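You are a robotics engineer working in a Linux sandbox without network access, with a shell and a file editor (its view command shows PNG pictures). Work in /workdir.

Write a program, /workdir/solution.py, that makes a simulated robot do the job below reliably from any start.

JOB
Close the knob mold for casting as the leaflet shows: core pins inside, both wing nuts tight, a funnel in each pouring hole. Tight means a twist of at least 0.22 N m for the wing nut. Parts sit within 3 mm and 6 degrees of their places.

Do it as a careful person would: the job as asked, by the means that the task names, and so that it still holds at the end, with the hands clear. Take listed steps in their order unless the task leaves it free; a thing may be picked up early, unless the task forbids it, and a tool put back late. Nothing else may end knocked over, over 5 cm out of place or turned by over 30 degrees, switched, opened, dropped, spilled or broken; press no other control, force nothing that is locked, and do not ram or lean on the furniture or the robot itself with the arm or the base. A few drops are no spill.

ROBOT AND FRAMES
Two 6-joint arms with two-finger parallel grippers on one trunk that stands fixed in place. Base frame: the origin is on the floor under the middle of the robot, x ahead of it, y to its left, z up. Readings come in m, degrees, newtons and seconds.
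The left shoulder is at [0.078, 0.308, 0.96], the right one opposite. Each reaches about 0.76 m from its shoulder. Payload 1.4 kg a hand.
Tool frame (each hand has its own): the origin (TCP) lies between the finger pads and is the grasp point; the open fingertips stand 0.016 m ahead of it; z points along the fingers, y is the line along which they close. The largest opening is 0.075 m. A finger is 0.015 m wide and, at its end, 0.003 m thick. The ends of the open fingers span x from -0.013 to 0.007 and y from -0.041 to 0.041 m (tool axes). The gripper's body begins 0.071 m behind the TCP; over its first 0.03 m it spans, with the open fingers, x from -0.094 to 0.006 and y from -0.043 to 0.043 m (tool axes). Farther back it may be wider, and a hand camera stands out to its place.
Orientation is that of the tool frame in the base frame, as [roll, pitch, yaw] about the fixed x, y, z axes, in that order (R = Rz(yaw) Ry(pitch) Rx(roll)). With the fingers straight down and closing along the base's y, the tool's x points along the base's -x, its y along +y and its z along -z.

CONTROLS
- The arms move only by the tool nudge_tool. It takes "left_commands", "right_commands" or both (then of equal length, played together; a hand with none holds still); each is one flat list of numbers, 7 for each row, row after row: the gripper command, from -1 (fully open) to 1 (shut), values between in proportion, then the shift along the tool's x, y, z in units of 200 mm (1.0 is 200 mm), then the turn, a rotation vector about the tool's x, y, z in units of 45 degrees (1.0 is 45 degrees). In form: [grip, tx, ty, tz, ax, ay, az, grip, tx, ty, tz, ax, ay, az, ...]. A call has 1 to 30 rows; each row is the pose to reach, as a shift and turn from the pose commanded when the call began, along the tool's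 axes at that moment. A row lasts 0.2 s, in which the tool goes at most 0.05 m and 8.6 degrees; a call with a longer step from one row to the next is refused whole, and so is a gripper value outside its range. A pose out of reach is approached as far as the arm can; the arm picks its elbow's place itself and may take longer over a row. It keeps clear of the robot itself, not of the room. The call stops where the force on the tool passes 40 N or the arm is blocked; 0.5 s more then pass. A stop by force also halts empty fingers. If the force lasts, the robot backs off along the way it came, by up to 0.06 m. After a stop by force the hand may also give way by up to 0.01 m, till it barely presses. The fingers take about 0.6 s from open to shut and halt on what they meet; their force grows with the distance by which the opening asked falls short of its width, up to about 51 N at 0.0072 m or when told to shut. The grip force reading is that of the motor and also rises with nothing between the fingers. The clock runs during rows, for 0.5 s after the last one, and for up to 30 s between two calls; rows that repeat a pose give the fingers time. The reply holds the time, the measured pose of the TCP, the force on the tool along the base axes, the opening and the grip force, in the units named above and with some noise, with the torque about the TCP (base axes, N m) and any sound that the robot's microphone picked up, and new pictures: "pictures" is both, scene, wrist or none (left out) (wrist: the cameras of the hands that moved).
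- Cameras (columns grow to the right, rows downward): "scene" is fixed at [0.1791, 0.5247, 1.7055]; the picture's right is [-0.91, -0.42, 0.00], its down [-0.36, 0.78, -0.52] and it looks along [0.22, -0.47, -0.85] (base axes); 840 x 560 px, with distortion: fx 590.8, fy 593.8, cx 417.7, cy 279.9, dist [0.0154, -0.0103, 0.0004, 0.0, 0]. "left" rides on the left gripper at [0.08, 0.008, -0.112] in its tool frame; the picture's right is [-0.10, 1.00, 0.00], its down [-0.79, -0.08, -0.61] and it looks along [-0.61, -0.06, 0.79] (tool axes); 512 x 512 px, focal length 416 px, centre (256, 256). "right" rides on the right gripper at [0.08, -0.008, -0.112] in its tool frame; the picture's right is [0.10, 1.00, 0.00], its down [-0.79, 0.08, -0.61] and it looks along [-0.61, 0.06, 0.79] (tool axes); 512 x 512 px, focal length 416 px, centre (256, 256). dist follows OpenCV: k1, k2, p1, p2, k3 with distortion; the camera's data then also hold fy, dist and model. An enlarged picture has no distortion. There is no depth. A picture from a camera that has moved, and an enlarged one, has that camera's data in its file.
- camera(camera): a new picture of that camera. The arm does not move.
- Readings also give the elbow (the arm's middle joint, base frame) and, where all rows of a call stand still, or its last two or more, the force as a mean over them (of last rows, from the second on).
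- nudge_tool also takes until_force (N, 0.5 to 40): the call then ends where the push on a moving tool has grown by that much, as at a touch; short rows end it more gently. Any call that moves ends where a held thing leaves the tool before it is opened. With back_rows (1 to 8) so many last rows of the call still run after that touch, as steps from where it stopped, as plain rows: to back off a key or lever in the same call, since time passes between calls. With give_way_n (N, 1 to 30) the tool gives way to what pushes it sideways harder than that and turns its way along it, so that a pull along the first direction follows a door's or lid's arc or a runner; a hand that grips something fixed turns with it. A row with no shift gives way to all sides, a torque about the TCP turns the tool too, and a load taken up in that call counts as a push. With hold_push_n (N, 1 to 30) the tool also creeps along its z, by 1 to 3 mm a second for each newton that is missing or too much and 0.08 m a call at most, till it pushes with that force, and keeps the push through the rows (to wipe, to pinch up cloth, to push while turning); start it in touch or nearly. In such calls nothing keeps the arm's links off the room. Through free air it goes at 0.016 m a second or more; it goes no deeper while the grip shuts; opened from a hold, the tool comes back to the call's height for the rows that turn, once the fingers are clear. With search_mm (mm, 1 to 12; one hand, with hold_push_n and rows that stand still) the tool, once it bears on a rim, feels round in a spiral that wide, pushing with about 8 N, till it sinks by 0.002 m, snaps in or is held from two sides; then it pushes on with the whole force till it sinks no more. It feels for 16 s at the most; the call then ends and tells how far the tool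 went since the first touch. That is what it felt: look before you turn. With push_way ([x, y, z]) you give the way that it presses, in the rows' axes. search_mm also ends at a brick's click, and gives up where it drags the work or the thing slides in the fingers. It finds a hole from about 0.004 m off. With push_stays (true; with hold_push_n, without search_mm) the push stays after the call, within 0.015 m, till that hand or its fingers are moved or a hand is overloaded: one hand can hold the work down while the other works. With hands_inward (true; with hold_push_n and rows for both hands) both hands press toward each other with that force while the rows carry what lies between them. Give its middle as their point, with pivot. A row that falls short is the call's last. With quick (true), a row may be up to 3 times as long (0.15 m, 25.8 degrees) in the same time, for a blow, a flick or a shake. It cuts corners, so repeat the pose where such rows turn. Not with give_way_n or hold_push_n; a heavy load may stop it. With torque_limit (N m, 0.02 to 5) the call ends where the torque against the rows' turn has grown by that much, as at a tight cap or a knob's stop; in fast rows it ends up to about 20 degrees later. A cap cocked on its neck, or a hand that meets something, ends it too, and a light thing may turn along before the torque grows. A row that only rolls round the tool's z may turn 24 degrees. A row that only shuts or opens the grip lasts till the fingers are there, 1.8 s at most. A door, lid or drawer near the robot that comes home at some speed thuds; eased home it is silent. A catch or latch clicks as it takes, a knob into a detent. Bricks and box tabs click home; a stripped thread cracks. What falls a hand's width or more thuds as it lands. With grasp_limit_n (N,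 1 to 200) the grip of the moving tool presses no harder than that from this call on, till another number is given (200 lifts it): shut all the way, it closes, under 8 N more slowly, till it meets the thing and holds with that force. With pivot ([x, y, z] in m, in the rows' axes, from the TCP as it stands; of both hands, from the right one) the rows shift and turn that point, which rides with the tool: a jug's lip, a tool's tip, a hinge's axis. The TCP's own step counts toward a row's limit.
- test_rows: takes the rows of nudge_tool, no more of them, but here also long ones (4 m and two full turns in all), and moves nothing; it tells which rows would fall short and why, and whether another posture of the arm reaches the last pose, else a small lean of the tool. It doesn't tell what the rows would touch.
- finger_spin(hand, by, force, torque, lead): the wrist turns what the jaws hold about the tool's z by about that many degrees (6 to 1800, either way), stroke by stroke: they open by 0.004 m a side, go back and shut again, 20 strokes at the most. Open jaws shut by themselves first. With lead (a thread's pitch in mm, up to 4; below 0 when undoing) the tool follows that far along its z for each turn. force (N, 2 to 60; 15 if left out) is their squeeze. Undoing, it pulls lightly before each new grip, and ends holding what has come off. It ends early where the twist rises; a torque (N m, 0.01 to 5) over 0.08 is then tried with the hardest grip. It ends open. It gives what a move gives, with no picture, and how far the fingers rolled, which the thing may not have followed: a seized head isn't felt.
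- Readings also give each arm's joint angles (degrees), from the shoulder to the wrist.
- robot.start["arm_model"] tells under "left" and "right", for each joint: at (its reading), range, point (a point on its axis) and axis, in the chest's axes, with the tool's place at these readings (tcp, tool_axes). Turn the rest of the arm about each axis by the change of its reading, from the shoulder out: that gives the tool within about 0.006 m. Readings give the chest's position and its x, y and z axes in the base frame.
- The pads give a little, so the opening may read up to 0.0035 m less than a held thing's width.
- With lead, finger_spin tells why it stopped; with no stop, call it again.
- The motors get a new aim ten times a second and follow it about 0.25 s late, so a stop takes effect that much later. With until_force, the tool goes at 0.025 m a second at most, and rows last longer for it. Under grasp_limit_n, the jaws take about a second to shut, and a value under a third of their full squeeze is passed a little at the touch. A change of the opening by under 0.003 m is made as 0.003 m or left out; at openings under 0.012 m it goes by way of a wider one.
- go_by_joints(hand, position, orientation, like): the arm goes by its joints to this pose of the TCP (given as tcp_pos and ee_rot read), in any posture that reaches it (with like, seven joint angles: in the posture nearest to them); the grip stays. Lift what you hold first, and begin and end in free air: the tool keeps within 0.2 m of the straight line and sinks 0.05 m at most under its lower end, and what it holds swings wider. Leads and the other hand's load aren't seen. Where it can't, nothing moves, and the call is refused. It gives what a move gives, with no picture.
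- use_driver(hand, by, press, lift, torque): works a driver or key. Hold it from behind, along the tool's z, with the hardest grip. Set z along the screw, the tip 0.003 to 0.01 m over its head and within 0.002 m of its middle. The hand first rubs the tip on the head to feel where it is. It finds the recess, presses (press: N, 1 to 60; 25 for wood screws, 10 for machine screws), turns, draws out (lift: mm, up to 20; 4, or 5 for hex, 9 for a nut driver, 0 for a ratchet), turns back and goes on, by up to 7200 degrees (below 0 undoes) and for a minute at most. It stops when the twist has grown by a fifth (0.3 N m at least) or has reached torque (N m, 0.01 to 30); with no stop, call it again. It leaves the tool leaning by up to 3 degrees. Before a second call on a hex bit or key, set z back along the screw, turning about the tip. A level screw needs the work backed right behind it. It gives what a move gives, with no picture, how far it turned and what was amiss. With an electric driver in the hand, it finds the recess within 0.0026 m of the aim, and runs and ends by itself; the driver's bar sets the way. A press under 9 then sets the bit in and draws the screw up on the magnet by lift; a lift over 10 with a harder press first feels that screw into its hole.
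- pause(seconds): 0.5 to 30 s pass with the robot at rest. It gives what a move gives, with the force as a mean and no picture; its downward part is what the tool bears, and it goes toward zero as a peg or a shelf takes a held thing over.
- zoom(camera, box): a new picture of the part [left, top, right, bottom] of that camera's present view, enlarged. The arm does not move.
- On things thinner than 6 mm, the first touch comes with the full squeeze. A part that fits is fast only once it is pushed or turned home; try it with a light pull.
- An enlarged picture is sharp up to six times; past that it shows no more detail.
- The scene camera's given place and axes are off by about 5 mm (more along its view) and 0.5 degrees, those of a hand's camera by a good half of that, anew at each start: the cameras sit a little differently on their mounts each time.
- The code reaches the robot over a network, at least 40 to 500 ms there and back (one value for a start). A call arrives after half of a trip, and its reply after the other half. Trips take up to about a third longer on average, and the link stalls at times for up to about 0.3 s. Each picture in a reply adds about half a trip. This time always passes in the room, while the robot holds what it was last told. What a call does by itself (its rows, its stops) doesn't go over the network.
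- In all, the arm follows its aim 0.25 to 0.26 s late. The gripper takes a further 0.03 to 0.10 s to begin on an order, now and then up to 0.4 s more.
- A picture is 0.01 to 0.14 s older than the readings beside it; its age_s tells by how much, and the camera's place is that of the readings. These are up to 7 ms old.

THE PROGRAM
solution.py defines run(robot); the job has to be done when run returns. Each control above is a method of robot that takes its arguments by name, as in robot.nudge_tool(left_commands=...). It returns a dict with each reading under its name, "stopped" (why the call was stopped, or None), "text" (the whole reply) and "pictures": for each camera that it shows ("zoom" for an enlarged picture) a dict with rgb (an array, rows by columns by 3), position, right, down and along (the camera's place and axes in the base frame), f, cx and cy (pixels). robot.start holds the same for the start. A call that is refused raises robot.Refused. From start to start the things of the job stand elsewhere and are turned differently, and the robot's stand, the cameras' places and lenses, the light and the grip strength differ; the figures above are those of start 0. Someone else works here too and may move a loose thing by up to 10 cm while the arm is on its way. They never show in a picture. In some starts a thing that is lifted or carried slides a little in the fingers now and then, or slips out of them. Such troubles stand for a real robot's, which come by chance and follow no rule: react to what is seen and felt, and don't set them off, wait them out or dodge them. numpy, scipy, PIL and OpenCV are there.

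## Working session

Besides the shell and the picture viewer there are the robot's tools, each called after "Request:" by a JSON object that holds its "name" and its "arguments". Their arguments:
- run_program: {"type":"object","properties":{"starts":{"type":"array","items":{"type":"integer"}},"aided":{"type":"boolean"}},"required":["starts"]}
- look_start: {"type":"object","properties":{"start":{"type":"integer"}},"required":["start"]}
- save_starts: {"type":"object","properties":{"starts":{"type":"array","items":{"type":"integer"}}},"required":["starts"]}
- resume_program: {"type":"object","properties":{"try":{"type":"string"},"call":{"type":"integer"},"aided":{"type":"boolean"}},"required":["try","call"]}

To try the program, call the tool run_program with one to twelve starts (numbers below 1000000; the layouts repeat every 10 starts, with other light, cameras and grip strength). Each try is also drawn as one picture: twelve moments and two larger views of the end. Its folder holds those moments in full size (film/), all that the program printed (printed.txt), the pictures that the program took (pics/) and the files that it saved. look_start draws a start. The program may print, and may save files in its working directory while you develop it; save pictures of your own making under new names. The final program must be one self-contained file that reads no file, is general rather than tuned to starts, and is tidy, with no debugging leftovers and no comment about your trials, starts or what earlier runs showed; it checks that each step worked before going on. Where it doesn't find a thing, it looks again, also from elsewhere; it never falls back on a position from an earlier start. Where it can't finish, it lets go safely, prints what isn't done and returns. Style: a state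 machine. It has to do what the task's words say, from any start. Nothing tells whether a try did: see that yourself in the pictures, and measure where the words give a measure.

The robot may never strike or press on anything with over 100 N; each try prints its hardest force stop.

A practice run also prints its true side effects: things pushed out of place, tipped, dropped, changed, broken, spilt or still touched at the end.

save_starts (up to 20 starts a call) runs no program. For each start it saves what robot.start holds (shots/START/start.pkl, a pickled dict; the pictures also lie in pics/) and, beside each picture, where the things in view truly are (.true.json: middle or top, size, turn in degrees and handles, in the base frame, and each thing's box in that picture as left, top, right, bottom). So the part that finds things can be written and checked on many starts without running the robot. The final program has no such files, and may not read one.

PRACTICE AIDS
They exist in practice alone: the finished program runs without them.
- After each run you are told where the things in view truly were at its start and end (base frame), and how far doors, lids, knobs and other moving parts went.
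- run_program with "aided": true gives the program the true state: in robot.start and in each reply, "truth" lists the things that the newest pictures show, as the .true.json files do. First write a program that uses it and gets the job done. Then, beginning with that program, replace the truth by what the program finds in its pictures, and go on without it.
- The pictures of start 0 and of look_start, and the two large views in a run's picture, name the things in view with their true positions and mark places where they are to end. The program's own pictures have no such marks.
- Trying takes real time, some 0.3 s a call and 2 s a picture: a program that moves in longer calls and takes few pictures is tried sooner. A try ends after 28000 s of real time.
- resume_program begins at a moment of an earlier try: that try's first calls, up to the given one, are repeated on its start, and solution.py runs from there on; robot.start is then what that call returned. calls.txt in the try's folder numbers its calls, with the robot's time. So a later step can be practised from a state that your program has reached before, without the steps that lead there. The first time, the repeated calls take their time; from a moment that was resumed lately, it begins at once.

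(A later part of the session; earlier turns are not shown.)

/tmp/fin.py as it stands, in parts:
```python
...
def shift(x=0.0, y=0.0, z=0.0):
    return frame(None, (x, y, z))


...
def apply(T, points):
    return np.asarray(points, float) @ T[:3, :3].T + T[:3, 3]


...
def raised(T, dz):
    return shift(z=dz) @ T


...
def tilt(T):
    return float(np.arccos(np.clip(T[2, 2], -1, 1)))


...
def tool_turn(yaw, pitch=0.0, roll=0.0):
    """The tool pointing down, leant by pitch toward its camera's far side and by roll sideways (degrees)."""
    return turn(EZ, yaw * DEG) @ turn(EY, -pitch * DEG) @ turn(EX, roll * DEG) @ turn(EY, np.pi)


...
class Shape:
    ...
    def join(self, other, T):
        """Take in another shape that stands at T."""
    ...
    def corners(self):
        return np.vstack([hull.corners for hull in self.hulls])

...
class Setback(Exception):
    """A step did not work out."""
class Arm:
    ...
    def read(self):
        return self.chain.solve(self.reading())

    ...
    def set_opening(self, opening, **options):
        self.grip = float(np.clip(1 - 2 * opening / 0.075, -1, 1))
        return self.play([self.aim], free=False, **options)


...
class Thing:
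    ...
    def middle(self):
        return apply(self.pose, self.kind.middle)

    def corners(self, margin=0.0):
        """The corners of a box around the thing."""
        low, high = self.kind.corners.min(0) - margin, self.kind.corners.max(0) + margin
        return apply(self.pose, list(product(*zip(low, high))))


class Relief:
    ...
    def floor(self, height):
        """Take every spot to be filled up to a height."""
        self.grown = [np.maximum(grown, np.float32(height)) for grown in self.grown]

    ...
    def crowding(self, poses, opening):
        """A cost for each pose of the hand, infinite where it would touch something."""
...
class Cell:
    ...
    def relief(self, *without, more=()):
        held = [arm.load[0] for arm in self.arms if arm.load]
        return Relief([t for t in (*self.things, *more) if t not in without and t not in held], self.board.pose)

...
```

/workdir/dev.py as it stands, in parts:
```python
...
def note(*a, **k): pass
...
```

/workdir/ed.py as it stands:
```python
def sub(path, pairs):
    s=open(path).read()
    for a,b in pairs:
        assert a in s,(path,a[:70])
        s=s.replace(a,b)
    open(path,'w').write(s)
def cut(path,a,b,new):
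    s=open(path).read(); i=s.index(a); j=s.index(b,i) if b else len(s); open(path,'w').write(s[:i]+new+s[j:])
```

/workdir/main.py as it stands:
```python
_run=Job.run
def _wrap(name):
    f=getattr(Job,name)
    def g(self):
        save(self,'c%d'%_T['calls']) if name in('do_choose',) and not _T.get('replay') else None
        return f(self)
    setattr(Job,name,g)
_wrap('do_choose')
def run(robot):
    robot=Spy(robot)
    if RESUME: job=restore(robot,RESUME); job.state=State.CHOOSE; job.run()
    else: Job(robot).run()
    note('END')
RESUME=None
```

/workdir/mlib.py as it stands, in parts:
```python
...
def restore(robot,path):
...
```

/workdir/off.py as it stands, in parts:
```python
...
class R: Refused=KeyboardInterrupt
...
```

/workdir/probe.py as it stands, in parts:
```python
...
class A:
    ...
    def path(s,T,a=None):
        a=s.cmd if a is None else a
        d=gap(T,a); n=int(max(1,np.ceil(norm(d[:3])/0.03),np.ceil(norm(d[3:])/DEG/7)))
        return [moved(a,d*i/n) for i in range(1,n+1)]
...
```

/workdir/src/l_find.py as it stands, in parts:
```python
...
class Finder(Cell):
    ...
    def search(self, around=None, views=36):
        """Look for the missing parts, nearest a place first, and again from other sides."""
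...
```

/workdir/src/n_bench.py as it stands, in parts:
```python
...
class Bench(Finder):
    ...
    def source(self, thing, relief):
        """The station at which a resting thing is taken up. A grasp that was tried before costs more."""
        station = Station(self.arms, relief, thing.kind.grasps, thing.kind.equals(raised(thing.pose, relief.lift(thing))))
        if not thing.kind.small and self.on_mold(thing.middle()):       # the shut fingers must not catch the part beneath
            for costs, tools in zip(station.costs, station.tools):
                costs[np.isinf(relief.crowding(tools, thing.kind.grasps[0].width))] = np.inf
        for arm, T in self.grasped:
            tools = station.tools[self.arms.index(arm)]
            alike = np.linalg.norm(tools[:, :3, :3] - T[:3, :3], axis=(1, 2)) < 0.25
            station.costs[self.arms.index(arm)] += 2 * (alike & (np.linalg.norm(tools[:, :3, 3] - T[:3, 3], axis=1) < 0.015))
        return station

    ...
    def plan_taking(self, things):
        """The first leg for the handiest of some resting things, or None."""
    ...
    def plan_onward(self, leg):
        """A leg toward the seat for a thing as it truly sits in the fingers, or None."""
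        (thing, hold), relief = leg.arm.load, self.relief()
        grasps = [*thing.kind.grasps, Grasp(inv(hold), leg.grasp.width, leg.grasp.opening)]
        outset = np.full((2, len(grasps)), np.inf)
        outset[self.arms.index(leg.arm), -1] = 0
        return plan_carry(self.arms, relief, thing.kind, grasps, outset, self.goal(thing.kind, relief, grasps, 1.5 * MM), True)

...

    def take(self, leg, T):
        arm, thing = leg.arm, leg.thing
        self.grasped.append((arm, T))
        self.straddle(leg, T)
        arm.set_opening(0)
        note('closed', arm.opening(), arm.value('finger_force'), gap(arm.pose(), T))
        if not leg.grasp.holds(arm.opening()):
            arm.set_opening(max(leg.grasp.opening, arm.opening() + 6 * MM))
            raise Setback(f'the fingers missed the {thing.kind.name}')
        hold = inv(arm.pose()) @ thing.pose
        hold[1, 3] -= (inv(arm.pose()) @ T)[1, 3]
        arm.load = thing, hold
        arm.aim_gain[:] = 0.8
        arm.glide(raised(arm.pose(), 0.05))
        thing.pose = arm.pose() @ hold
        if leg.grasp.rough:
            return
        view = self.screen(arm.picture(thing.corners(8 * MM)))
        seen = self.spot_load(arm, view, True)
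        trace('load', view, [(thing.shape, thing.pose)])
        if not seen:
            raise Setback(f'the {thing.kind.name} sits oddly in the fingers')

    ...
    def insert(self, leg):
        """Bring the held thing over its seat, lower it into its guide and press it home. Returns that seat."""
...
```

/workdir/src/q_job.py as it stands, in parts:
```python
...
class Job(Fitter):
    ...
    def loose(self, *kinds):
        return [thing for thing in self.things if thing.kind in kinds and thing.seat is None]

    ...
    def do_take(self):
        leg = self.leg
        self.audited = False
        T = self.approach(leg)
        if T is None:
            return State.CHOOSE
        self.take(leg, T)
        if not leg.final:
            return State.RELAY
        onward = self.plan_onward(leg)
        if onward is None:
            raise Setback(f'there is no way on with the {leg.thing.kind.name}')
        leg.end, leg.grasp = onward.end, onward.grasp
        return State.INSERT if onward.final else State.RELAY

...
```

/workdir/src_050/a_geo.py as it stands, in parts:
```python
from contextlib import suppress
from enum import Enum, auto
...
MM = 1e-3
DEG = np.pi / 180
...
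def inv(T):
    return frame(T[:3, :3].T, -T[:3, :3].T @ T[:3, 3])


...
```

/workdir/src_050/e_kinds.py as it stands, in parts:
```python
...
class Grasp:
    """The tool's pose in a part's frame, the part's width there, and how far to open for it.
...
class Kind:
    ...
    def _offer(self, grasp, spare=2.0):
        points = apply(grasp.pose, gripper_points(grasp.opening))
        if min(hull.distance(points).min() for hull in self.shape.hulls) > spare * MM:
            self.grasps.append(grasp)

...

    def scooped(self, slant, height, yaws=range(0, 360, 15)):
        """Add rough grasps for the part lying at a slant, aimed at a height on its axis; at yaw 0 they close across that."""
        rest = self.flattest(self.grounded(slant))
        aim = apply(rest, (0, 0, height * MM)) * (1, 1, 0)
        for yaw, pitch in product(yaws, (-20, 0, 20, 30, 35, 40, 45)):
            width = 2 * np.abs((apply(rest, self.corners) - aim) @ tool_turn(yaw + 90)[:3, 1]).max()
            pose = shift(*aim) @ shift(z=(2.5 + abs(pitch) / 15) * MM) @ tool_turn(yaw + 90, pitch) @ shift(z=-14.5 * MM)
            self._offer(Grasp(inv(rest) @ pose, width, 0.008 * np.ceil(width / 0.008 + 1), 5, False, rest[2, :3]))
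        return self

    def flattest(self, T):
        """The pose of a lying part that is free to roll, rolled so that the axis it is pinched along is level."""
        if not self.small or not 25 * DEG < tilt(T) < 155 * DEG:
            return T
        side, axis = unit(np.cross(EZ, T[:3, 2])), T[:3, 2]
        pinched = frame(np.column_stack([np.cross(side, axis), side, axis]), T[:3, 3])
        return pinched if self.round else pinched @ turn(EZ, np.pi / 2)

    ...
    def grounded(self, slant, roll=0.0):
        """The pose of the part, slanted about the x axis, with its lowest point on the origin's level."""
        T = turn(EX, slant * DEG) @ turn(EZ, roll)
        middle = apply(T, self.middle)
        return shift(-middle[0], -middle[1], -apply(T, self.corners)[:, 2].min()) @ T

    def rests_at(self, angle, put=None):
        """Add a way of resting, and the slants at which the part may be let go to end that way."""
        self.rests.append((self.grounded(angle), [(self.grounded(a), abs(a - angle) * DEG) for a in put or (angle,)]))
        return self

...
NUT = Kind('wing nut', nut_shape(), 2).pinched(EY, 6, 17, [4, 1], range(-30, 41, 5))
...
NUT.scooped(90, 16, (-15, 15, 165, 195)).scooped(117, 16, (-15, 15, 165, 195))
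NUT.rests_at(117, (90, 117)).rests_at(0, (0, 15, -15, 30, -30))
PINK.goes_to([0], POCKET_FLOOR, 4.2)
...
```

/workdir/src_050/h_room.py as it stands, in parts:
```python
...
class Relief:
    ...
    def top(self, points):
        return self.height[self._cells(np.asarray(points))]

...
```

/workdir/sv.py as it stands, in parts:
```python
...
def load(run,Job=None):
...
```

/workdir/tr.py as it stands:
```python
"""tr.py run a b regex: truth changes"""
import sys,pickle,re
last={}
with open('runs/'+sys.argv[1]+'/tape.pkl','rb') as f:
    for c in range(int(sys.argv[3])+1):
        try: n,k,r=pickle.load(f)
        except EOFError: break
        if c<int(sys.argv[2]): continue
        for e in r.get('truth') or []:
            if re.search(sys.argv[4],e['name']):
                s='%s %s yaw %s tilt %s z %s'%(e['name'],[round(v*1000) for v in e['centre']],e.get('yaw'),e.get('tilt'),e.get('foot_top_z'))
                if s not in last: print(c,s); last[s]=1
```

```bash
cd /workdir && grep -n "" runs/050_start106/log.txt | sed -n '195,330p' | grep -v "colour\|try \|examine\|settle\|>> CHOOSE\|>> RECOVER" | cut -c1-140 | head -90; python3 tr.py 050_start106 260 520 'nut' | head -40
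```

```text
195:[255 513s] stroke 4 [-0.02, 0.0, 0.03] None
196:[258 522s] stroke 5 [-0.03, -0.06, 0.05] None
197:[261 531s] stroke 6 [-0.05, 0.01, 0.08] None
198:[264 532s] nut 0.729 [83.2, 0.2, 81.1] 78.7 21.2
199:[268 546s] stroke 1 [0.01, -0.03, 0.09] None
200:[271 548s] nut 0.835 [82.0, 0.3, 78.9] 78.7 23.7
201:[275 562s] stroke 1 [-0.04, 0.0, 0.09] None
202:[278 564s] nut 0.799 [82.0, 0.3, 78.3] 78.1 24.1
204:[278 564s] plan wing nut left 9.79 False w 0.045 lean put 45 part tilt 30
205:[278 564s] >> TAKE
206:[280 577s] spot wing nut 0.792 252 [0.5 -3.4 -8.6 -3. 5.3 -0.6]
208:[280 577s] approach [-0.4 -0.5 -0.1 -2.2 -0.9 1.4] lean 3.91
209:[283 582s] straddle True [-0. -0. 1.5 0.2 0.1 -0. ] [-0.9, 0.6, 5.6]
210:[284 584s] closed 0.0118 51.8 [6.7 0.5 1. 0.7 -1.6 0.1]
211:[285 585s] SETBACK TAKE the fingers missed the wing nut
214:[286 586s] >> PUSH
215:[286 586s] SETBACK PUSH there is no way to take the wing nut
218:[287 597s] >> SEARCH
223:[290 601s] found [('nnel', 417, -138, 777, 1), ('nnel', 451, -66, 777, 1), (' nut', 267, 214, 750, 90)]
225:[290 601s] plan wing nut left 22.8 False w 0.0452 lean put 20 part tilt 117
226:[290 601s] >> TAKE
227:[293 623s] spot wing nut 0.791 244 [3. 1.2 -6.9 -2. -1.5 -0.5]
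229:[293 623s] approach [0.9 -1.5 2. -4.5 -30.9 -0.8] lean 37.3
231:[293 623s] >> PUSH
232:[294 648s] push wing nut left [268.0, 212.0, 752.0] [0. -84. 0. 0. 0. 0.] 8
233:[295 648s] spot wing nut 0.883 248 [2.4 3.8 -11.5 -1.2 9.1 3.1]
236:[300 657s] >> SEARCH
241:[303 660s] found [('nnel', 417, -138, 777, 1), ('nnel', 451, -66, 777, 1), (' nut', 277, 152, 751, 80)]
243:[303 660s] plan wing nut left 9.27 False w 0.045 lean put 45 part tilt 30
244:[303 660s] >> TAKE
245:[305 678s] spot wing nut 0.705 259 [0. -1.7 -0.2 -0.1 -1.9 0.1]
247:[305 678s] approach [-0.1 -1.7 0.1 -0.9 -1.4 -0.1] lean 2.94
248:[308 683s] straddle True [0.4 -0.5 3. -0. -0. -0.1] [-0.3, 1.3, 6.3]
249:[309 684s] closed 0.0252 53.5 [1.5 0.7 3. 0.5 -0.4 -0.1]
250:[310 685s] SETBACK TAKE the fingers missed the wing nut
253:[311 686s] plan wing nut right 9.27 False w 0.045 lean put 45 part tilt 30
254:[311 686s] >> TAKE
255:[315 707s] spot wing nut 0.8 252 [0. -1.5 -2. -0.2 2.3 -11.6]
257:[315 707s] approach [-2. -3. -0.1 1.2 1.5 -11.8] lean 4.87
259:[315 707s] >> PUSH
260:[315 707s] SETBACK PUSH there is no way to take the wing nut
263:[316 724s] >> SEARCH
268:[321 737s] found [('nnel', 417, -138, 777, 1), ('nnel', 451, -66, 777, 1), (' nut', 275, 147, 750, 80)]
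270:[321 737s] >> PUSH
271:[321 737s] SETBACK PUSH there is no way to take the wing nut
274:[321 737s] >> SEARCH
279:[324 750s] found [('nnel', 417, -138, 777, 1), ('nnel', 451, -66, 777, 1), (' nut', 275, 148, 750, 80)]
281:[324 750s] >> PUSH
282:[324 750s] SETBACK PUSH there is no way to take the wing nut
285:[324 750s] >> SEARCH
290:[327 764s] found [('nnel', 417, -138, 777, 1), ('nnel', 451, -66, 777, 1), (' nut', 275, 148, 750, 80)]
292:[327 764s] >> PUSH
293:[327 764s] SETBACK PUSH there is no way to take the wing nut
296:[327 764s] >> SEARCH
297:[329 783s] unrest [-0.6 -0.6 -0.5 -0.2 0.2 0.1]
302:[332 785s] found [('nnel', 417, -138, 777, 1), ('nnel', 451, -66, 777, 1), (' nut', 275, 148, 750, 80)]
304:[332 785s] >> PUSH
305:[332 785s] SETBACK PUSH there is no way to take the wing nut
308:[332 785s] >> SEARCH
316:[335 798s] found [('nnel', 417, -138, 777, 1), ('nnel', 451, -66, 777, 1), (' nut', 275, 147, 751, 85)]
318:[335 798s] >> PUSH
319:[335 798s] SETBACK PUSH there is no way to take the wing nut
322:[335 798s] >> SEARCH
327:[338 821s] found [('nnel', 417, -138, 777, 1), ('nnel', 451, -66, 777, 1), (' nut', 276, 148, 751, 80)]
329:[338 821s] plan wing nut left 8.99 False w 0.045 lean put 40 part tilt 30
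330:[338 821s] >> TAKE
260 wing nut [425, 267, 844] yaw 112.0 tilt 0 z [0.832, 0.855]
260 wing nut [267, 209, 750] yaw 26.0 tilt 81 z [0.732, 0.768]
261 wing nut [425, 267, 843] yaw -68.0 tilt 0 z [0.832, 0.855]
268 wing nut [425, 267, 843] yaw 113.0 tilt 0 z [0.831, 0.854]
275 wing nut [425, 267, 842] yaw -66.0 tilt 0 z [0.83, 0.853]
279 wing nut [425, 267, 842] yaw -68.0 tilt 0 z [0.83, 0.853]
284 wing nut [260, 214, 749] yaw -4.0 tilt 88 z [0.733, 0.764]
285 wing nut [260, 214, 749] yaw -4.0 tilt 87 z [0.733, 0.764]
298 wing nut [271, 152, 750] yaw 63.0 tilt 79 z [0.731, 0.768]
309 wing nut [269, 148, 750] yaw 52.0 tilt 77 z [0.731, 0.77]
310 wing nut [269, 148, 750] yaw 50.0 tilt 80 z [0.732, 0.768]
345 wing nut [233, 218, 748] yaw -59.0 tilt 90 z [0.733, 0.763]
357 wing nut [226, 227, 748] yaw -147.0 tilt 90 z [0.739, 0.758]
358 wing nut [355, 376, 26] yaw -111.0 tilt 156 z [0.006, 0.046]
359 wing nut [328, 294, 8] yaw 142.0 tilt 90 z [-0.006, 0.023]
```

```bash
cd /workdir && sed -i 's/^from contextlib import suppress/from collections import Counter\nfrom contextlib import suppress/' src/a_geo.py && ./mk.sh main.py; grep -n "" runs/050_start106/log.txt | sed -n '330,375p' | grep -v "colour\|try \|examine\|>> CHOOSE\|>> RECOVER" | cut -c1-140 | head -40; ls runs/050_start106/ | grep "^t0\(28\|29\|30\|31\|34\|35\).*spot"; python3 mont.py v/a.png 4 0.75 $(ls runs/050_start106/t0{28,29,30,31,34,35}*spot*) runs/050_start106/t0321*search*
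```

```text
330:[338 821s] >> TAKE
331:[341 839s] spot wing nut 0.786 205 [-1.6 -0.9 0.1 -0.6 -0.5 0.3]
332:[341 839s] settle 0.786 0.826 [0.2 -0.1 -0.5 -1.6 -0.6 -0.7]
333:[341 839s] approach [-1.5 -1. 0.1 -1.7 -1.7 -0.1] lean 7.3
334:[344 844s] straddle True [-1.1 0.5 4. 0.2 0.2 0.2] [-2.6, 1.1, 5.3]
335:[345 845s] closed 0 41.3 [1.7 1.8 3.9 0.9 0. -0.7]
336:[346 846s] SETBACK TAKE the fingers missed the wing nut
339:[347 848s] >> PUSH
340:[347 848s] SETBACK PUSH there is no way to take the wing nut
343:[348 858s] >> SEARCH
346:[351 864s] settle 0.845 0.769 [0.9 -1.2 3.8 -1.8 0.5 -0.6]
348:[351 864s] found [('nnel', 417, -138, 777, 1), ('nnel', 451, -66, 777, 1), (' nut', 240, 218, 749, 89)]
350:[351 864s] plan wing nut left 17.6 False w 0.045 lean put 12 part tilt 117
351:[351 864s] >> TAKE
352:[354 884s] spot wing nut 0.875 255 [0.9 0.9 -10.2 1.6 1.3 1.1]
353:[354 884s] settle 0.875 0.641 [-2.4 -1.5 11.6 -5.4 -4.7 -1.7]
354:[354 884s] approach [-1.6 -0.5 1.2 0.5 -0.9 -0.6] lean 14.5
355:[356 887s] straddle False [0. 0.2 0.3 -0.1 -0.1 0.1] [-0.4, -0.5, 2.4]
356:[357 888s] closed 0.0088 53.7 [-10.4 -1.8 4. -1. 2.5 0.6]
357:[358 890s] <nudge_tool> {} heard: thud
358:[358 890s] SETBACK TAKE the fingers missed the wing nut
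361:[359 891s] plan wing nut left 18.6 False w 0.045 lean put 3 part tilt 117
362:[359 891s] >> TAKE
363:[361 901s] spot wing nut 0.197 206 [-18.5 1.2 0.1 6. 2.7 3.7]
364:[361 901s] SETBACK TAKE the wing nut is not where it was
367:[362 908s] >> SEARCH
t0280_061_spot.jpg
t0293_064_spot.jpg
t0295_065_spot.jpg
t0305_068_spot.jpg
t0315_069_spot.jpg
t0341_082_spot.jpg
t0354_085_spot.jpgTraceback (most recent call last):
  File "/workdir/mont.py", line 12, in <module>
    mont(sys.argv[4:],sys.argv[1],int(sys.argv[2]),float(sys.argv[3]))
    ~~~~^^^^^^^^^^^^^^^^^^^^^^^^^^^^^^^^^^^^^^^^^^^^^^^^^^^^^^^^^^^^^^
  File "/workdir/mont.py", line 4, in mont
    ims=[Image.open(f).convert('RGB') if isinstance(f,str) else f for f in files]
         ~~~~~~~~~~^^^
    fp = builtins.open(filename, "rb")
FileNotFoundError: [Errno 2] No such file or directory: 'runs/050_start106/t0321*search*'
```

```bash
cd /workdir && python3 mont.py v/a.png 4 0.75 $(ls runs/050_start106/t0{28,29,30,31,34,35}*spot* 2>/dev/null) $(ls runs/050_start106/t031[6-9]*search* | head -1) && echo ok; sed -n '/^def nut_shape/,/^def /p' src/c_parts.py
```

```text
ok
def nut_shape():
    shape = Shape(1).lathe([(8.5, 0), (8.5, 10.75)]).ring(0, 0, 10.75, 4.3).ring(0, 0, 0, 4.3, (0, -1), (0, -1))
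    outline = [(6.55, 10.7), (8.15, 2.4), (12.2, 3.6), (21.3, 12.6), (22.3, 19.7), (18.55, 23.3), (11.7, 21.5)]
    wing = Shape(1).prism(outline, -1.7, 1.7, foot=1)
    for angle in (0, np.pi):
        shape.join(wing, turn(EZ, angle) @ turn(EX, np.pi / 2))
    return shape


def board_shape():ls: cannot access 'runs/050_start106/t031[6-9]*search*': No such file or directory
```

View /workdir/v/a.png

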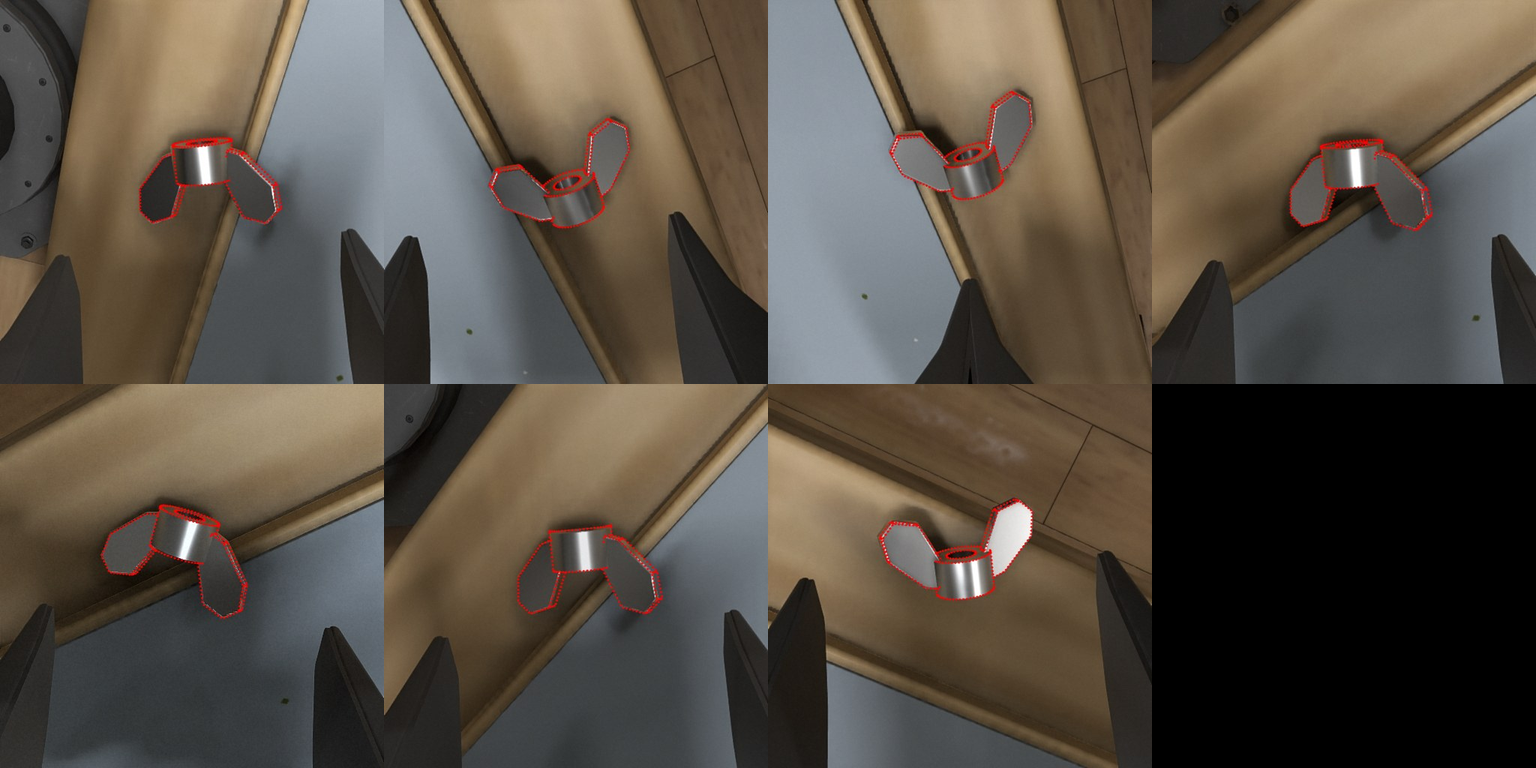

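```bash
cd /workdir && python3 tr.py 050_start106 0 200 'nut' | head -12; cat runs/049_*/log.txt runs/050_start10[02345678]/log.txt runs/047_*/log.txt | grep SETBACK | cut -d' ' -f4- | sort | uniq -c | sort -rn | head -30; grep -h -B3 "missed the" runs/049_*/log.txt runs/050_*/log.txt runs/047_*/log.txt | grep "closed\|missed" | paste - - | awk '{print $4, $(NF-1), $NF}' | sort -k3,3 -k1,1n | tr '\n' ';'
```

```text
0 wing nut [329, 154, 759] yaw -79.0 tilt 90 z [0.751, 0.768]
0 wing nut [267, 209, 750] yaw 25.0 tilt 81 z [0.732, 0.768]
75 wing nut [329, 152, 759] yaw -79.0 tilt 90 z [0.745, 0.774]
     35 PUSH there is no way to take the wing nut
     19 TAKE the fingers missed the wing nut
      6 TAKE the fingers did not get to the wing nut
      4 TAKE the wing nut is not where it was
      4 SEARCH a pink mold half is not to be found
      4 SEARCH a core pin is not to be found
      3 TAKE there is no way on with the core pin
      3 SEARCH a wing nut is not to be found
      2 TIGHTEN the fingers do not come off a wing nut
      2 TIGHTEN the fingers did not get round a wing nut
      2 TAKE the wing nut slipped out of the fingers
      2 TAKE the teal mold half is not where it was
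      2 TAKE the funnel is not where it was
      2 TAKE the fingers did not get to the core pin
      2 INSERT the mold is not where it was
      2 INSERT the core pin did not stay in its place
      1 TIGHTEN a wing nut is not to be seen on its stud
      1 TAKE the wing nut sits oddly in the fingers
      1 TAKE the fingers missed the core pin
      1 TAKE the fingers did not get to the teal mold half
      1 TAKE the fingers did not get to the funnel
      1 TAKE the core pin is not where it was
      1 SEARCH a funnel is not to be found
      1 SCREW a wing nut does not run down its stud
      1 RELAY the wing nut slipped out of the fingers
      1 INSERT the teal mold half slipped out of the fingers
      1 INSERT the teal mold half does not go in
      1 INSERT the pink mold half does not sit right
      1 INSERT the core pin does not go in
      1 INSERT the clamp plate does not sit right
0 wing nut;0 wing nut;0 wing nut;0 wing nut;0 wing nut;0 wing nut;0 wing nut;0 wing nut;0 wing nut;0 wing nut;0.0088 wing nut;0.0094 wing nut;0.0118 wing nut;0.0121 wing nut;0.0121 wing nut;0.0124 wing nut;0.0151 wing nut;0.0151 wing nut;0.0179 wing nut;0.0179 wing nut;0.0252 wing nut;0.0252 wing nut;0.0256 wing nut;0 core pin;
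```

```bash
cd /workdir && cat > /tmp/gs.py <<'E'
import re,glob,collections
C=collections.defaultdict(list)
for p in sorted(glob.glob('runs/04[679]_*/log.txt')+glob.glob('runs/050_*/log.txt')):
    plan=None
    L=open(p).read().split('\n')
    for i,l in enumerate(L):
        m=re.search(r'\] plan (wing nut|core pin|funnel) \w+ \S+ (\w+) w (\S+)',l)
        if m: plan=(m[1],round(float(m[3])*1000,1))
        if re.search(r'\] plan (pink|teal|clamp)',l): plan=None
        m=re.search(r'\] closed (\S+)',l)
        if m and plan:
            nxt=' '.join(L[i+1:i+4])
            C[plan].append((round(float(m[1])*1000),'missed the' in nxt, 'slipped' in nxt))
for k,v in sorted(C.items()): print(k,len(v),'missed',sorted(w for w,m,s in v if m),'slipped',sum(s for w,m,s in v))
E
python3 /tmp/gs.py; sed -n '/^def board_shape/,$p' src/c_parts.py
```

```text
('core pin', 12.0) 95 missed [0] slipped 0
('funnel', 34.0) 69 missed [] slipped 0
('funnel', 55.0) 1 missed [] slipped 0
('wing nut', 17.0) 67 missed [0] slipped 0
('wing nut', 45.0) 88 missed [0, 0, 0, 0, 0, 0, 0, 9, 9, 12, 12, 12, 12, 15, 15, 18, 18, 25, 25, 26] slipped 2
('wing nut', 45.2) 10 missed [0, 0] slipped 1
('wing nut', 45.4) 1 missed [] slipped 0
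def board_shape():
    """The work board with its two racks and the plate's rests; the origin is the middle of its mat."""
    shape = Shape(5).solid([(x, y, z) for x in (-160, 160) for y in (-330, 330) for z in (-11, 0)])
    mat = [(-159, -329), (159, -329), (159, 329), (-159, 329)]
    for a, b in zip(mat, mat[1:] + mat[:1]):
        shape.line((*a, 0), (*b, 0), EZ, EZ)
    shape.spacing = 3
    shape.box(110, 35, 0, 18.5, -65, -270).ring(-30, -270, 18.5, 5.8).ring(-100, -270, 18.5, 5.8)
    shape.box(100, 28, 0, 10.5, -80, 160).ring(-50, 160, 10.5, 4.8).ring(-110, 160, 10.5, 4.8)
    return shape.box(70, 10, 0, 10, 100, -135, foot=0).box(70, 10, 0, 10, 100, -245, foot=0)


def leaflet_shape():
    """The leaflet on its prop, with some room at its sides; the origin is the middle of its lower edge."""
    return Shape().solid([(x, y, z) for x, z in ((0, 0), (193, 0), (134, 265)) for y in (-235, 235)])


# ---------------------------------------------------------------- the gripper (millimetres, tool frame)

def finger_lines(opening):
    """The fingers' outlines as the hand's own camera sees them."""
    shape = Shape(1.5)
    inner = np.array([(5.5, 0, 14.5), (-5.6, 0, 14), (-18.7, 0.3, 0.5), (-51.1, 2.4, -36.5)])
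    outer = np.array([(5.5, 2.9, 14.5), (8.2, 6.2, -15.7), (9.1, 17.3, -43.5)])
    for side in (-1, 1):
        near, far = ((line + (0, opening / MM / 2, 0)) * (1, side, 1) for line in (inner, outer))
        for a, b in zip(near, near[1:]):
            shape.line(a, b, -side * EY, -side * EY)
        for a, b in zip(far, far[1:]):
            shape.line(a, b, EX, EX)
        shape.line(near[0], far[0], EX, EX, 3)
    return shape


FINGER_CUTS = [(16, -6, 6, 3), (0, -19, 7, 4.6), (-16, -33, 8.2, 6.3), (-44, -58, 9, 17.5), (-66, -94, 9, 25)]


def gripper_solids(opening):
    """The fingers, from their cuts (z, least x, most x, thickness), and the gripper's body."""
    shape = Shape()
    half = opening / MM / 2
    for side in (-1, 1):
        for cuts in zip(FINGER_CUTS, FINGER_CUTS[1:]):
            shape.solid([(x, side * (half + y), z) for z, *ends, thick in cuts for x in ends for y in (0, thick)])
    wide = max(48, half + 25)
    return shape.solid([(x, y, z) for x in (-94, 8) for y in (-wide, wide) for z in (-64, -100)])


@lru_cache(maxsize=64)
def gripper_points(opening):
    """Points on the skin of the fingers, the gripper, its camera and the wrist."""
    half = opening / MM / 2
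    points = []
    depths, least, most, thick = np.array(FINGER_CUTS[::-1], float).T
    for z in (15, 10, 4, -3, -10, -18, -26, -34, -42, -50, -58, -66):
        a, b, t = (np.interp(z, depths, column) for column in (least, most, thick))
        points += [(x, side * (half + y), z) for x in np.linspace(a, b, int((b - a) / 8) + 2)
                   for y in (0, t) for side in (-1, 1)]
    for xs, ys, zs in (((-94, 8), (-50, 50), (-66, -102)), ((-78, -10), (-34, 34), (-102, -215)),
                       ((8, 66), (-12, 12), (-106, -145)), ((66, 98), (-22, 22), (-98, -132))):
        grid = np.stack(np.meshgrid(*(np.linspace(a, b, int(abs(b - a) / 11) + 2) for a, b in (xs, ys, zs))), -1)
        skin = np.ones(grid.shape[:3], bool)
        skin[1:-1, 1:-1, 1:] = False
        points += list(grid[skin])
    return np.array(points) * MM
```

```bash
cd /workdir && cat > /tmp/gs2.py <<'E'
import re,glob,collections,pickle
rows=collections.defaultdict(list)
for p in sorted(glob.glob('runs/04[679]_*/log.txt')+glob.glob('runs/050_*/log.txt')):
    st=int(re.search(r'start(\d+)',p)[1]); s=''
    plan=None; L=open(p).read().split('\n')
    for i,l in enumerate(L):
        m=re.search(r'\] plan (.*?) (left|right) (\S+) (\w+) w (\S+)',l)
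        if m: plan=(m[1],round(float(m[5])*1000,1))
        m=re.search(r'\] closed (\S+)',l)
        if m and plan[0]=='wing nut':
            s+=' F' if plan[1]==17 and 'missed the' not in L[i+1]+L[i+2] else ' %s%d%s'%('r' if plan[1]%1 else '',round(float(m[1])*1000),'!' if 'missed the' in L[i+1]+L[i+2] else '')
        if 'push wing nut' in l: s+=' P'
        if 'no way to take the wing' in l: s+='N'
        if 'did not get to the wing' in l: s+=' G'
        if 'nut slipped' in l: s+='S'
    rows[st%10].append('%d:%s'%(st,s))
Ls=pickle.load(open('layouts.pkl','rb'))
for k in sorted(rows):
    b=[e for e in Ls[k] if 'base' in e['name']][0]['centre']
    print(k,'base',[round(x*1000) for x in b[:2]],[([round(x*1000) for x in e['centre']],e['yaw'],e['tilt']) for e in Ls[k] if 'nut' in e['name']]); print('    '+'\n    '.join(rows[k]))
E
python3 /tmp/gs2.py
```

```text
0 base [525, 35] [([401, 58, 759], 171.0, 90), ([572, 176, 759], 177.0, 90)]
    70: G G 41 F G G G 42 F
    80: G 42 FNNN 41 F
    90: 42 F 41 F
    100: 41 F 42 F
1 base [525, 35] [([402, -235, 759], -90.0, 90), ([384, 92, 759], -4.0, 90)]
    71:
    81: 0! 15! 41 F 41 F
    91: 0! 18! 18! 41 F r42 42 F
    101:
2 base [525, 85] [([389, -72, 759], -121.0, 90), ([380, -139, 759], -114.0, 90)]
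    72: G 41 F G G G G G G G G 42 F
    82: 41 F 42 F
    92: 41 F 42 F
    102: 41 F 41 F
3 base [425, 85] [([323, 154, 759], -154.0, 90), ([610, 69, 751], -59.0, 0)]
    73: P G F G G 41 F
    83: P F 42 F
    93: P 41 0! F 42 F
    103: P F 42 F
4 base [475, 35] [([344, 48, 759], 87.0, 90), ([570, 3, 759], -40.0, 90)]
    74: G G G G G G G G G G G G G 41 F G 41 G G G G G G G G G
    84: G 41 41 FN P P P r12 G 41 F
    94: 42 F 12! 42 F
    104: 42 F 15! F
5 base [525, 35] [([648, -23, 759], 28.0, 90), ([365, 29, 751], -24.0, 109)]
    75: P r41
    85: P
    95: P P P P P 42S r34 0! F 42 F
    105: P P P 12 42 0! F r0! P 0!N 42 F
6 base [425, 185] [([329, 154, 759], -79.0, 90), ([267, 209, 750], 25.0, 81)]
    76: G G 41 F
    86: G 41 FNN GNNNNNNNNNNN
    96: 0! 41 F P 41 F
    106: 41 F 12!N P 25!NNNNNN 0!N 9!
7 base [375, 85] [([304, -131, 759], -162.0, 90), ([271, 84, 759], -11.0, 90)]
    77: G G G 41 F 42 G F
    87: 41 F 41 F
    97: 41 F 42 F
    107: 41 F 42S F
8 base [375, 185] [([336, 2, 759], 61.0, 90), ([419, -50, 759], -9.0, 90)]
    78: 41 G F G G G G G G G G G G G G G
    88: G 41 F r12 P r42NNNNNNNN 41 F
    98: 41 F r11 41 F
    108: 41 FN r28S 42 42 F
9 base [425, 35] [([437, -122, 759], -98.0, 90), ([341, 8, 759], 31.0, 90)]
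    79: G 41 F G 41 G F
    89:
    99: 12! 42 42 F 9! 41 41 F
    109: 26! 25! G 12! r42 42 F r0! P 13 42 F F
```

```bash
cd /workdir && cat > /tmp/e2.py <<'E'
import sys; sys.path.insert(0,'/workdir')
from ed import *
cut('src/e_kinds.py',"    def scooped(","    def flattest(",'''    def scooped(self, slant, height, yaws=range(0, 360, 15), tips=2.5, core=None):
        """Add rough grasps for the part lying at a slant, aimed at a height on its axis, with the fingertips so far
        over the floor. At yaw 0 they close across that axis. They span the whole part, or only a core of some width."""
        rest = self.flattest(self.grounded(slant))
        aim = apply(rest, (0, 0, height * MM)) * (1, 1, 0)
        for yaw, pitch in product(yaws, (-20, 0, 20, 30, 35, 40, 45)):
            width = core * MM if core else 2 * np.abs((apply(rest, self.corners) - aim) @ tool_turn(yaw + 90)[:3, 1]).max()
            pose = shift(*aim) @ shift(z=(tips + abs(pitch) / 15) * MM) @ tool_turn(yaw + 90, pitch) @ shift(z=-14.5 * MM)
            self._offer(Grasp(inv(rest) @ pose, width, 0.008 * np.ceil(width / 0.008 + 1), 5, False, rest[2, :3]), 1.5)
        return self

''')
sub('src/e_kinds.py',[("NUT.rests_at(117,","NUT.scooped(90, 5.4, (90, 270), 10.5, 11).scooped(90, 5.4, (90, 270), 6, 11).scooped(117, 5.4, (90, 270), 8, 17)\nNUT.rests_at(117,")])
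sub('src/n_bench.py',[("""        for arm, T in self.grasped:
""","""        if thing.kind is NUT and np.ptp(relief.top(thing.corners(3 * MM))) > 6 * MM:        # a wing may be too low to catch
            station.costs += [12 * (grasp.width > 0.03) for grasp in NUT.grasps]
        for arm, T in self.grasped:
"""),
("Grasp(inv(hold), leg.grasp.width, leg.grasp.opening)]","Grasp(inv(hold), leg.grasp.width, leg.grasp.opening, 0, leg.final, leg.grasp.up)]"),
("""    def take(self, leg, T):
""","""    def take(self, leg, T):
        \"\"\"Pinch a thing and lift it. A small one that is caught in some other way is kept, in a rough grasp.\"\"\"
"""),
("""            arm.set_opening(max(leg.grasp.opening, arm.opening() + 6 * MM))
            raise Setback(f'the fingers missed the {thing.kind.name}')
""","""            alone = np.isfinite(self.relief(thing).crowding(raised(arm.pose(), 3 * MM)[None], round(arm.opening(), 3)))
            if not (thing.kind.small and arm.opening() > 5 * MM and alone):
                arm.set_opening(max(leg.grasp.opening, arm.opening() + 6 * MM))
                raise Setback(f'the fingers missed the {thing.kind.name}')
            note('ODD grasp')
            opening = max(leg.grasp.opening, round(arm.opening(), 3) + 8 * MM)
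            leg.grasp, leg.final = Grasp(leg.grasp.pose, arm.opening(), opening, up=thing.pose[2, :3]), False
""")])
sub('src/q_job.py',[("""        leg = self.leg
        self.audited""","""        leg, planned = self.leg, self.leg.grasp
        self.audited"""),("        if not leg.final:\n","        if not leg.final and leg.grasp is planned:\n")])
E
python3 /tmp/e2.py && ./mk.sh main.py && cat > /tmp/tn.py <<'E'
import sys,re,glob
sys.path.insert(0,'/workdir')
from off import *
S.note=lambda *w,**k:None
print(len(NUT.grasps),[(round(g.width/MM),round(g.opening/MM)) for g in NUT.grasps if g.rough and g.width<0.02])
for d in sys.argv[1:]:
    d='runs/'+d; L=open(d+'/log.txt').read().split('\n')
    states=sorted(int(re.search(r'_c(\d+)',p)[1]) for p in glob.glob(d+'/state_c*.pkl'))
    ev={}
    for l in L:
        m=re.match(r'\[(\d+) \d+s\] (SETBACK PUSH there is no way to take the wing|push wing nut|SETBACK TAKE the fingers missed the wing)',l)
        if m: ev[max(s for s in states if s<=int(m[1]))]=m[2].split()[-4:][0]
    start=pickle.load(open(d+'/state_start.pkl','rb'))
    for s,w in list(ev.items())[:7]:
        rb=R(); rb.start=start; job=restore(rb,'%s/state_c%d.pkl'%(d,s))
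        leg=job.plan_taking(job.loose(NUT))
        print(d[5:],s,w,[((t.middle()/MM).round().astype(int).tolist(),round(tilt(t.pose)/DEG)) for t in job.loose(NUT)],leg and (leg.arm.hand,round(leg.cost,1),round(leg.grasp.width/MM),leg.grasp.rough,round(180-tilt(leg.start@leg.grasp.pose)/DEG)),flush=True)
E
(python3 /tmp/tn.py 050_start106 047_start86 047_start88 > /tmp/o1.txt 2>&1 &  python3 /tmp/tn.py 050_start105 049_start95 050_start109 047_start84 049_start91 > /tmp/o2.txt 2>&1; wait); cat /tmp/o1.txt /tmp/o2.txt
```

```text
510 [(11, 24), (11, 24), (11, 24), (11, 24), (11, 24), (11, 24), (11, 24), (11, 24), (11, 24), (11, 24), (11, 24), (11, 24), (11, 24), (11, 24), (11, 24), (11, 24), (11, 24), (11, 24), (11, 24), (11, 24), (11, 24), (11, 24), (17, 32), (17, 32), (17, 32), (17, 32), (17, 32), (17, 32), (17, 32), (17, 32), (17, 32), (17, 32), (17, 32), (17, 32), (17, 32), (17, 32)]
050_start106 278 fingers [([274, 210, 751], 81)] ('left', 21.8, 45, False, 6)
050_start106 286 to [([273, 209, 751], 79)] ('left', 23.7, 11, True, 11)
050_start106 293 push [([268, 212, 752], 89)] None
050_start106 303 fingers [([277, 152, 751], 80)] ('left', 21.3, 45, False, 5)
050_start106 315 to [([275, 147, 751], 80)] ('left', 23.0, 11, True, 10)
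050_start106 321 to [] None
050_start106 324 to [] None
047_start86 377 to [] None
047_start86 511 to [] None
047_start86 523 to [([273, 205, 743], 80)] ('left', 24.0, 11, True, 10)
047_start86 527 to [] None
047_start86 530 to [] None
047_start86 533 to [] None
047_start86 536 to [] None
047_start88 359 push [([379, -41, 757], 91)] ('left', 22.8, 11, True, 1)
047_start88 383 to [] None
047_start88 387 to [] None
047_start88 391 to [] None
047_start88 395 to [] None
047_start88 399 to [] None
047_start88 403 to [] None
510 [(11, 24), (11, 24), (11, 24), (11, 24), (11, 24), (11, 24), (11, 24), (11, 24), (11, 24), (11, 24), (11, 24), (11, 24), (11, 24), (11, 24), (11, 24), (11, 24), (11, 24), (11, 24), (11, 24), (11, 24), (11, 24), (11, 24), (17, 32), (17, 32), (17, 32), (17, 32), (17, 32), (17, 32), (17, 32), (17, 32), (17, 32), (17, 32), (17, 32), (17, 32), (17, 32), (17, 32)]
050_start105 72 push [([642, -17, 759], 91), ([357, 31, 752], 109)] ('left', 25.6, 11, True, 19)
050_start105 86 push [([357, 31, 752], 109), ([629, 16, 760], 94)] ('left', 25.6, 11, True, 19)
050_start105 131 push [([629, 16, 760], 94), ([358, 33, 749], 96)] ('right', 25.2, 11, True, 6)
050_start105 473 fingers [([358, 34, 750], 93), ([576, 319, 759], 117)] ('left', 18.7, 45, False, 12)
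050_start105 564 fingers [([358, 34, 750], 93)] ('right', 24.6, 11, True, 3)
050_start105 572 push [([357, 32, 750], 93)] ('left', 24.9, 11, True, 3)
050_start105 583 fingers [([362, 24, 751], 82)] ('right', 23.3, 45, False, 12)
049_start95 72 push [([642, -16, 759], 91), ([357, 31, 752], 108)] ('left', 25.7, 11, True, 19)
049_start95 86 push [([357, 31, 752], 108), ([634, 13, 760], 92)] ('left', 25.7, 11, True, 19)
049_start95 107 push [([634, 13, 760], 92), ([358, 34, 749], 93)] ('left', 25.8, 11, True, 20)
049_start95 120 push [([358, 34, 749], 93), ([623, 60, 759], 90)] ('left', 25.8, 11, True, 20)
049_start95 131 push [([358, 34, 749], 93), ([607, 29, 758], 116)] ('left', 25.8, 11, True, 20)
049_start95 335 fingers [([358, 34, 749], 93), ([419, -136, 759], 117)] ('right', 12.9, 45, False, 32)
050_start109 234 fingers [([331, 14, 759], 90), ([424, -114, 759], 91)] ('right', 10.9, 45, False, 17)
050_start109 246 fingers [([336, 21, 761], 91), ([424, -114, 759], 91)] ('right', 18.5, 45, False, 14)
050_start109 265 fingers [([350, 23, 763], 118), ([424, -114, 759], 91)] ('right', 16.3, 45, False, 16)
050_start109 449 fingers [([418, -94, 759], 117)] ('right', 27.7, 17, True, 30)
050_start109 466 push [([409, -91, 773], 90)] None
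047_start84 383 to [] None
047_start84 386 push [([572, 6, 764], 90)] None
047_start84 407 push [([572, 14, 753], 90)] None
047_start84 427 push [([569, 18, 753], 92)] None
049_start91 337 fingers [([390, 96, 760], 92), ([413, -228, 759], 92)] ('right', 10.2, 45, False, 22)
049_start91 350 fingers [([384, 95, 756], 136), ([413, -228, 759], 92)] ('right', 10.2, 45, False, 22)
049_start91 363 fingers [([381, 92, 756], 138), ([413, -228, 759], 92)] ('right', 10.2, 45, False, 22)
```

```bash
cd /workdir && sed -i 's/station.costs += \[12 \* (grasp.width > 0.03)/station.costs += [20 * (grasp.width > 0.03)/' src/n_bench.py && for r in 050_start109:234:290 049_start91:337:380 049_start99:0:999 049_start94:0:999 050_start104:0:999; do IFS=: read d a b <<< "$r"; echo $d; grep -B6 "missed the wing" runs/$d/log.txt | grep "spot\|settle\|straddle\|closed\|approach" | cut -c1-110 | head -15; done; python3 mont.py v/a.png 4 0.75 $(for d in 050_start109 049_start91 049_start99 049_start94 050_start104; do grep -B7 "missed the wing" runs/$d/log.txt | grep "spot wing" | head -3 | sed 's/^\[\([0-9]*\) .*/\1/' | while read c; do ls runs/$d/t$(printf %04d $c)_*spot*; done; done) && echo ok
```

```text
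050_start109
[236 483s] spot wing nut 0.832 251 [1.6 3.6 -3.2 -12.9 19.2 -0.2]
[236 483s] settle 0.832 0.678 [1. -2.6 3.9 -0.3 3.1 1.2]
[236 483s] approach [2.8 1.2 0.6 -3.1 5.8 1.1] lean 15.9
[241 488s] straddle True [-1.1 1. 3. 0.1 0.1 0. ] [-2.4, -2.1, 5.9]
[242 490s] closed 0.0256 55.9 [-0.6 0.6 1. 0.2 -0.1 0.1]
[248 517s] spot wing nut 0.854 253 [-0.2 2.4 -5.5 1.4 -3. -1. ]
[248 517s] settle 0.854 0.787 [1.2 -1.2 6.2 -2.6 4. 1.2]
[248 517s] approach [1.1 1.2 0.7 -0.1 -0.1 0.2] lean 14.1
[252 521s] straddle False [0.2 1.2 0.7 0.3 -0.2 0.1] [0.8, 1.9, -1.2]
[253 522s] closed 0.0252 56.0 [4.1 2.8 5.5 0.5 -1.4 0.3]
[267 571s] spot wing nut 0.747 257 [8.3 0.2 -4.4 -11.8 4. 0.2]
[267 571s] settle 0.747 0.619 [-4.2 -0.3 5.2 -4.4 -1.8 -2.6]
[267 571s] approach [4.2 0.4 0.8 -0. -0. -2.4] lean 16.3
[270 575s] straddle True [-0.3 0.6 -1.6 0. 0. 0. ] [-0.3, -0.8, 3.1]
[271 577s] closed 0.0124 55.7 [3.1 2.4 4.7 0.5 -0.9 0.1]
049_start91
[339 865s] spot wing nut 0.817 213 [-5.4 0.8 -11.3 10.2 145.2 -1.1]
[339 865s] settle 0.817 0.724 [0.7 0.4 10.9 0.7 -4.1 1.5]
[339 865s] approach [-4.6 1.2 0.2 -3. 0.2 0.7] lean 23.7
[342 872s] straddle True [-0.4 -0.3 -0.1 -0.1 -0.2 -0. ] [-1.3, -0.2, 1.9]
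[343 874s] closed 0 45.0 [-0.5 -0.6 0.3 -0.1 -0.1 -0.4]
[352 938s] spot wing nut 0.688 257 [1.8 3.7 -5.2 0.8 1.1 0.3]
[352 938s] settle 0.688 0.64 [-0.6 -3.7 5.4 -2.2 -1.7 -1.6]
[352 938s] approach [1.1 -0.2 0.3 -1.2 0.3 -0.3] lean 9.43
[357 954s] straddle True [0.4 -1.5 -0.5 0.1 -0.1 -0.2] [-3.0, -3.3, 3.0]
[358 956s] closed 0.0179 59.6 [2.1 -1.9 -0.3 0. -0.6 -0.1]
[365 1016s] spot wing nut 0.706 252 [2.8 1.8 -3.4 1.1 0.9 4.2]
[365 1016s] settle 0.706 0.639 [-1.8 -1. 3.3 -1.6 0.5 -2.1]
[365 1016s] approach [0.9 0.5 0.1 -0.8 1.2 1.7] lean 11.1
[370 1031s] straddle True [-1.2 0.4 -0.7 0.2 0.3 0.1] [-0.4, 0.6, 2.7]
[371 1032s] closed 0.0179 58.4 [-8.7 1.4 -1.9 0.3 1.8 0.1]
049_start99
[236 558s] spot wing nut 0.884 252 [1.5 3.3 -3.3 -12.2 18.6 -0.2]
[236 558s] settle 0.884 0.697 [1. -2.7 4.4 -0.9 4.3 2.2]
[236 558s] approach [2.8 0.8 0.9 -2.7 5.7 2. ] lean 16.3
[239 563s] straddle True [-0.4 0.9 3.5 0.4 -0.1 -0.1] [-2.1, -0.3, 4.7]
[240 564s] closed 0.0121 56.1 [0.7 1.4 2.7 0.2 -0.1 -0. ]
[347 872s] spot wing nut 0.719 259 [3.9 1.8 -3.6 -10.6 0.1 0.3]
[347 872s] settle 0.719 0.691 [-3.2 -0.5 4.4 -3.1 0.5 -2.6]
[347 872s] approach [0.8 1.7 0.5 -0.2 -1.2 -2.1] lean 16.1
[352 880s] straddle True [1.9 -1. 5.6 -0.1 -0. 0.3] [-0.3, -3.2, 7.1]
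[353 882s] closed 0.0094 56.5 [3.6 0.1 4. -0.1 -0.4 0.3]
049_start94
[440 1029s] spot wing nut 0.796 258 [2. 2.9 -2.6 -21.7 2.2 2.1]
[440 1029s] settle 0.796 0.669 [-2. 0. 2.8 -2.1 0.2 -0.1]
[440 1029s] approach [0.1 3.3 0.1 0. 0.7 2. ] lean 14.3
[442 1034s] straddle False [1. 0.5 0.7 0.2 -0.3 -0.3] [1.9, 2.1, -0.1]
[443 1036s] closed 0.0121 56.6 [1.6 2.6 8.3 0.4 -0.4 0.5]
050_start104
[449 828s] spot wing nut 0.804 258 [2.4 2.7 -1.2 -20.3 1.4 1.4]
[449 828s] settle 0.804 0.733 [-1.1 -0. 1.6 -1. -0. -0.3]
[449 828s] approach [1.3 2.8 0.3 0. 0.2 0.9] lean 14.3
[451 830s] straddle False [-0.6 -0.5 0.1 -0. 0. -0.1] [-2.1, -1.7, 1.9]
[452 832s] closed 0.0151 57.1 [1. 1.8 3.7 0.7 -0.3 0.1]
ok
```

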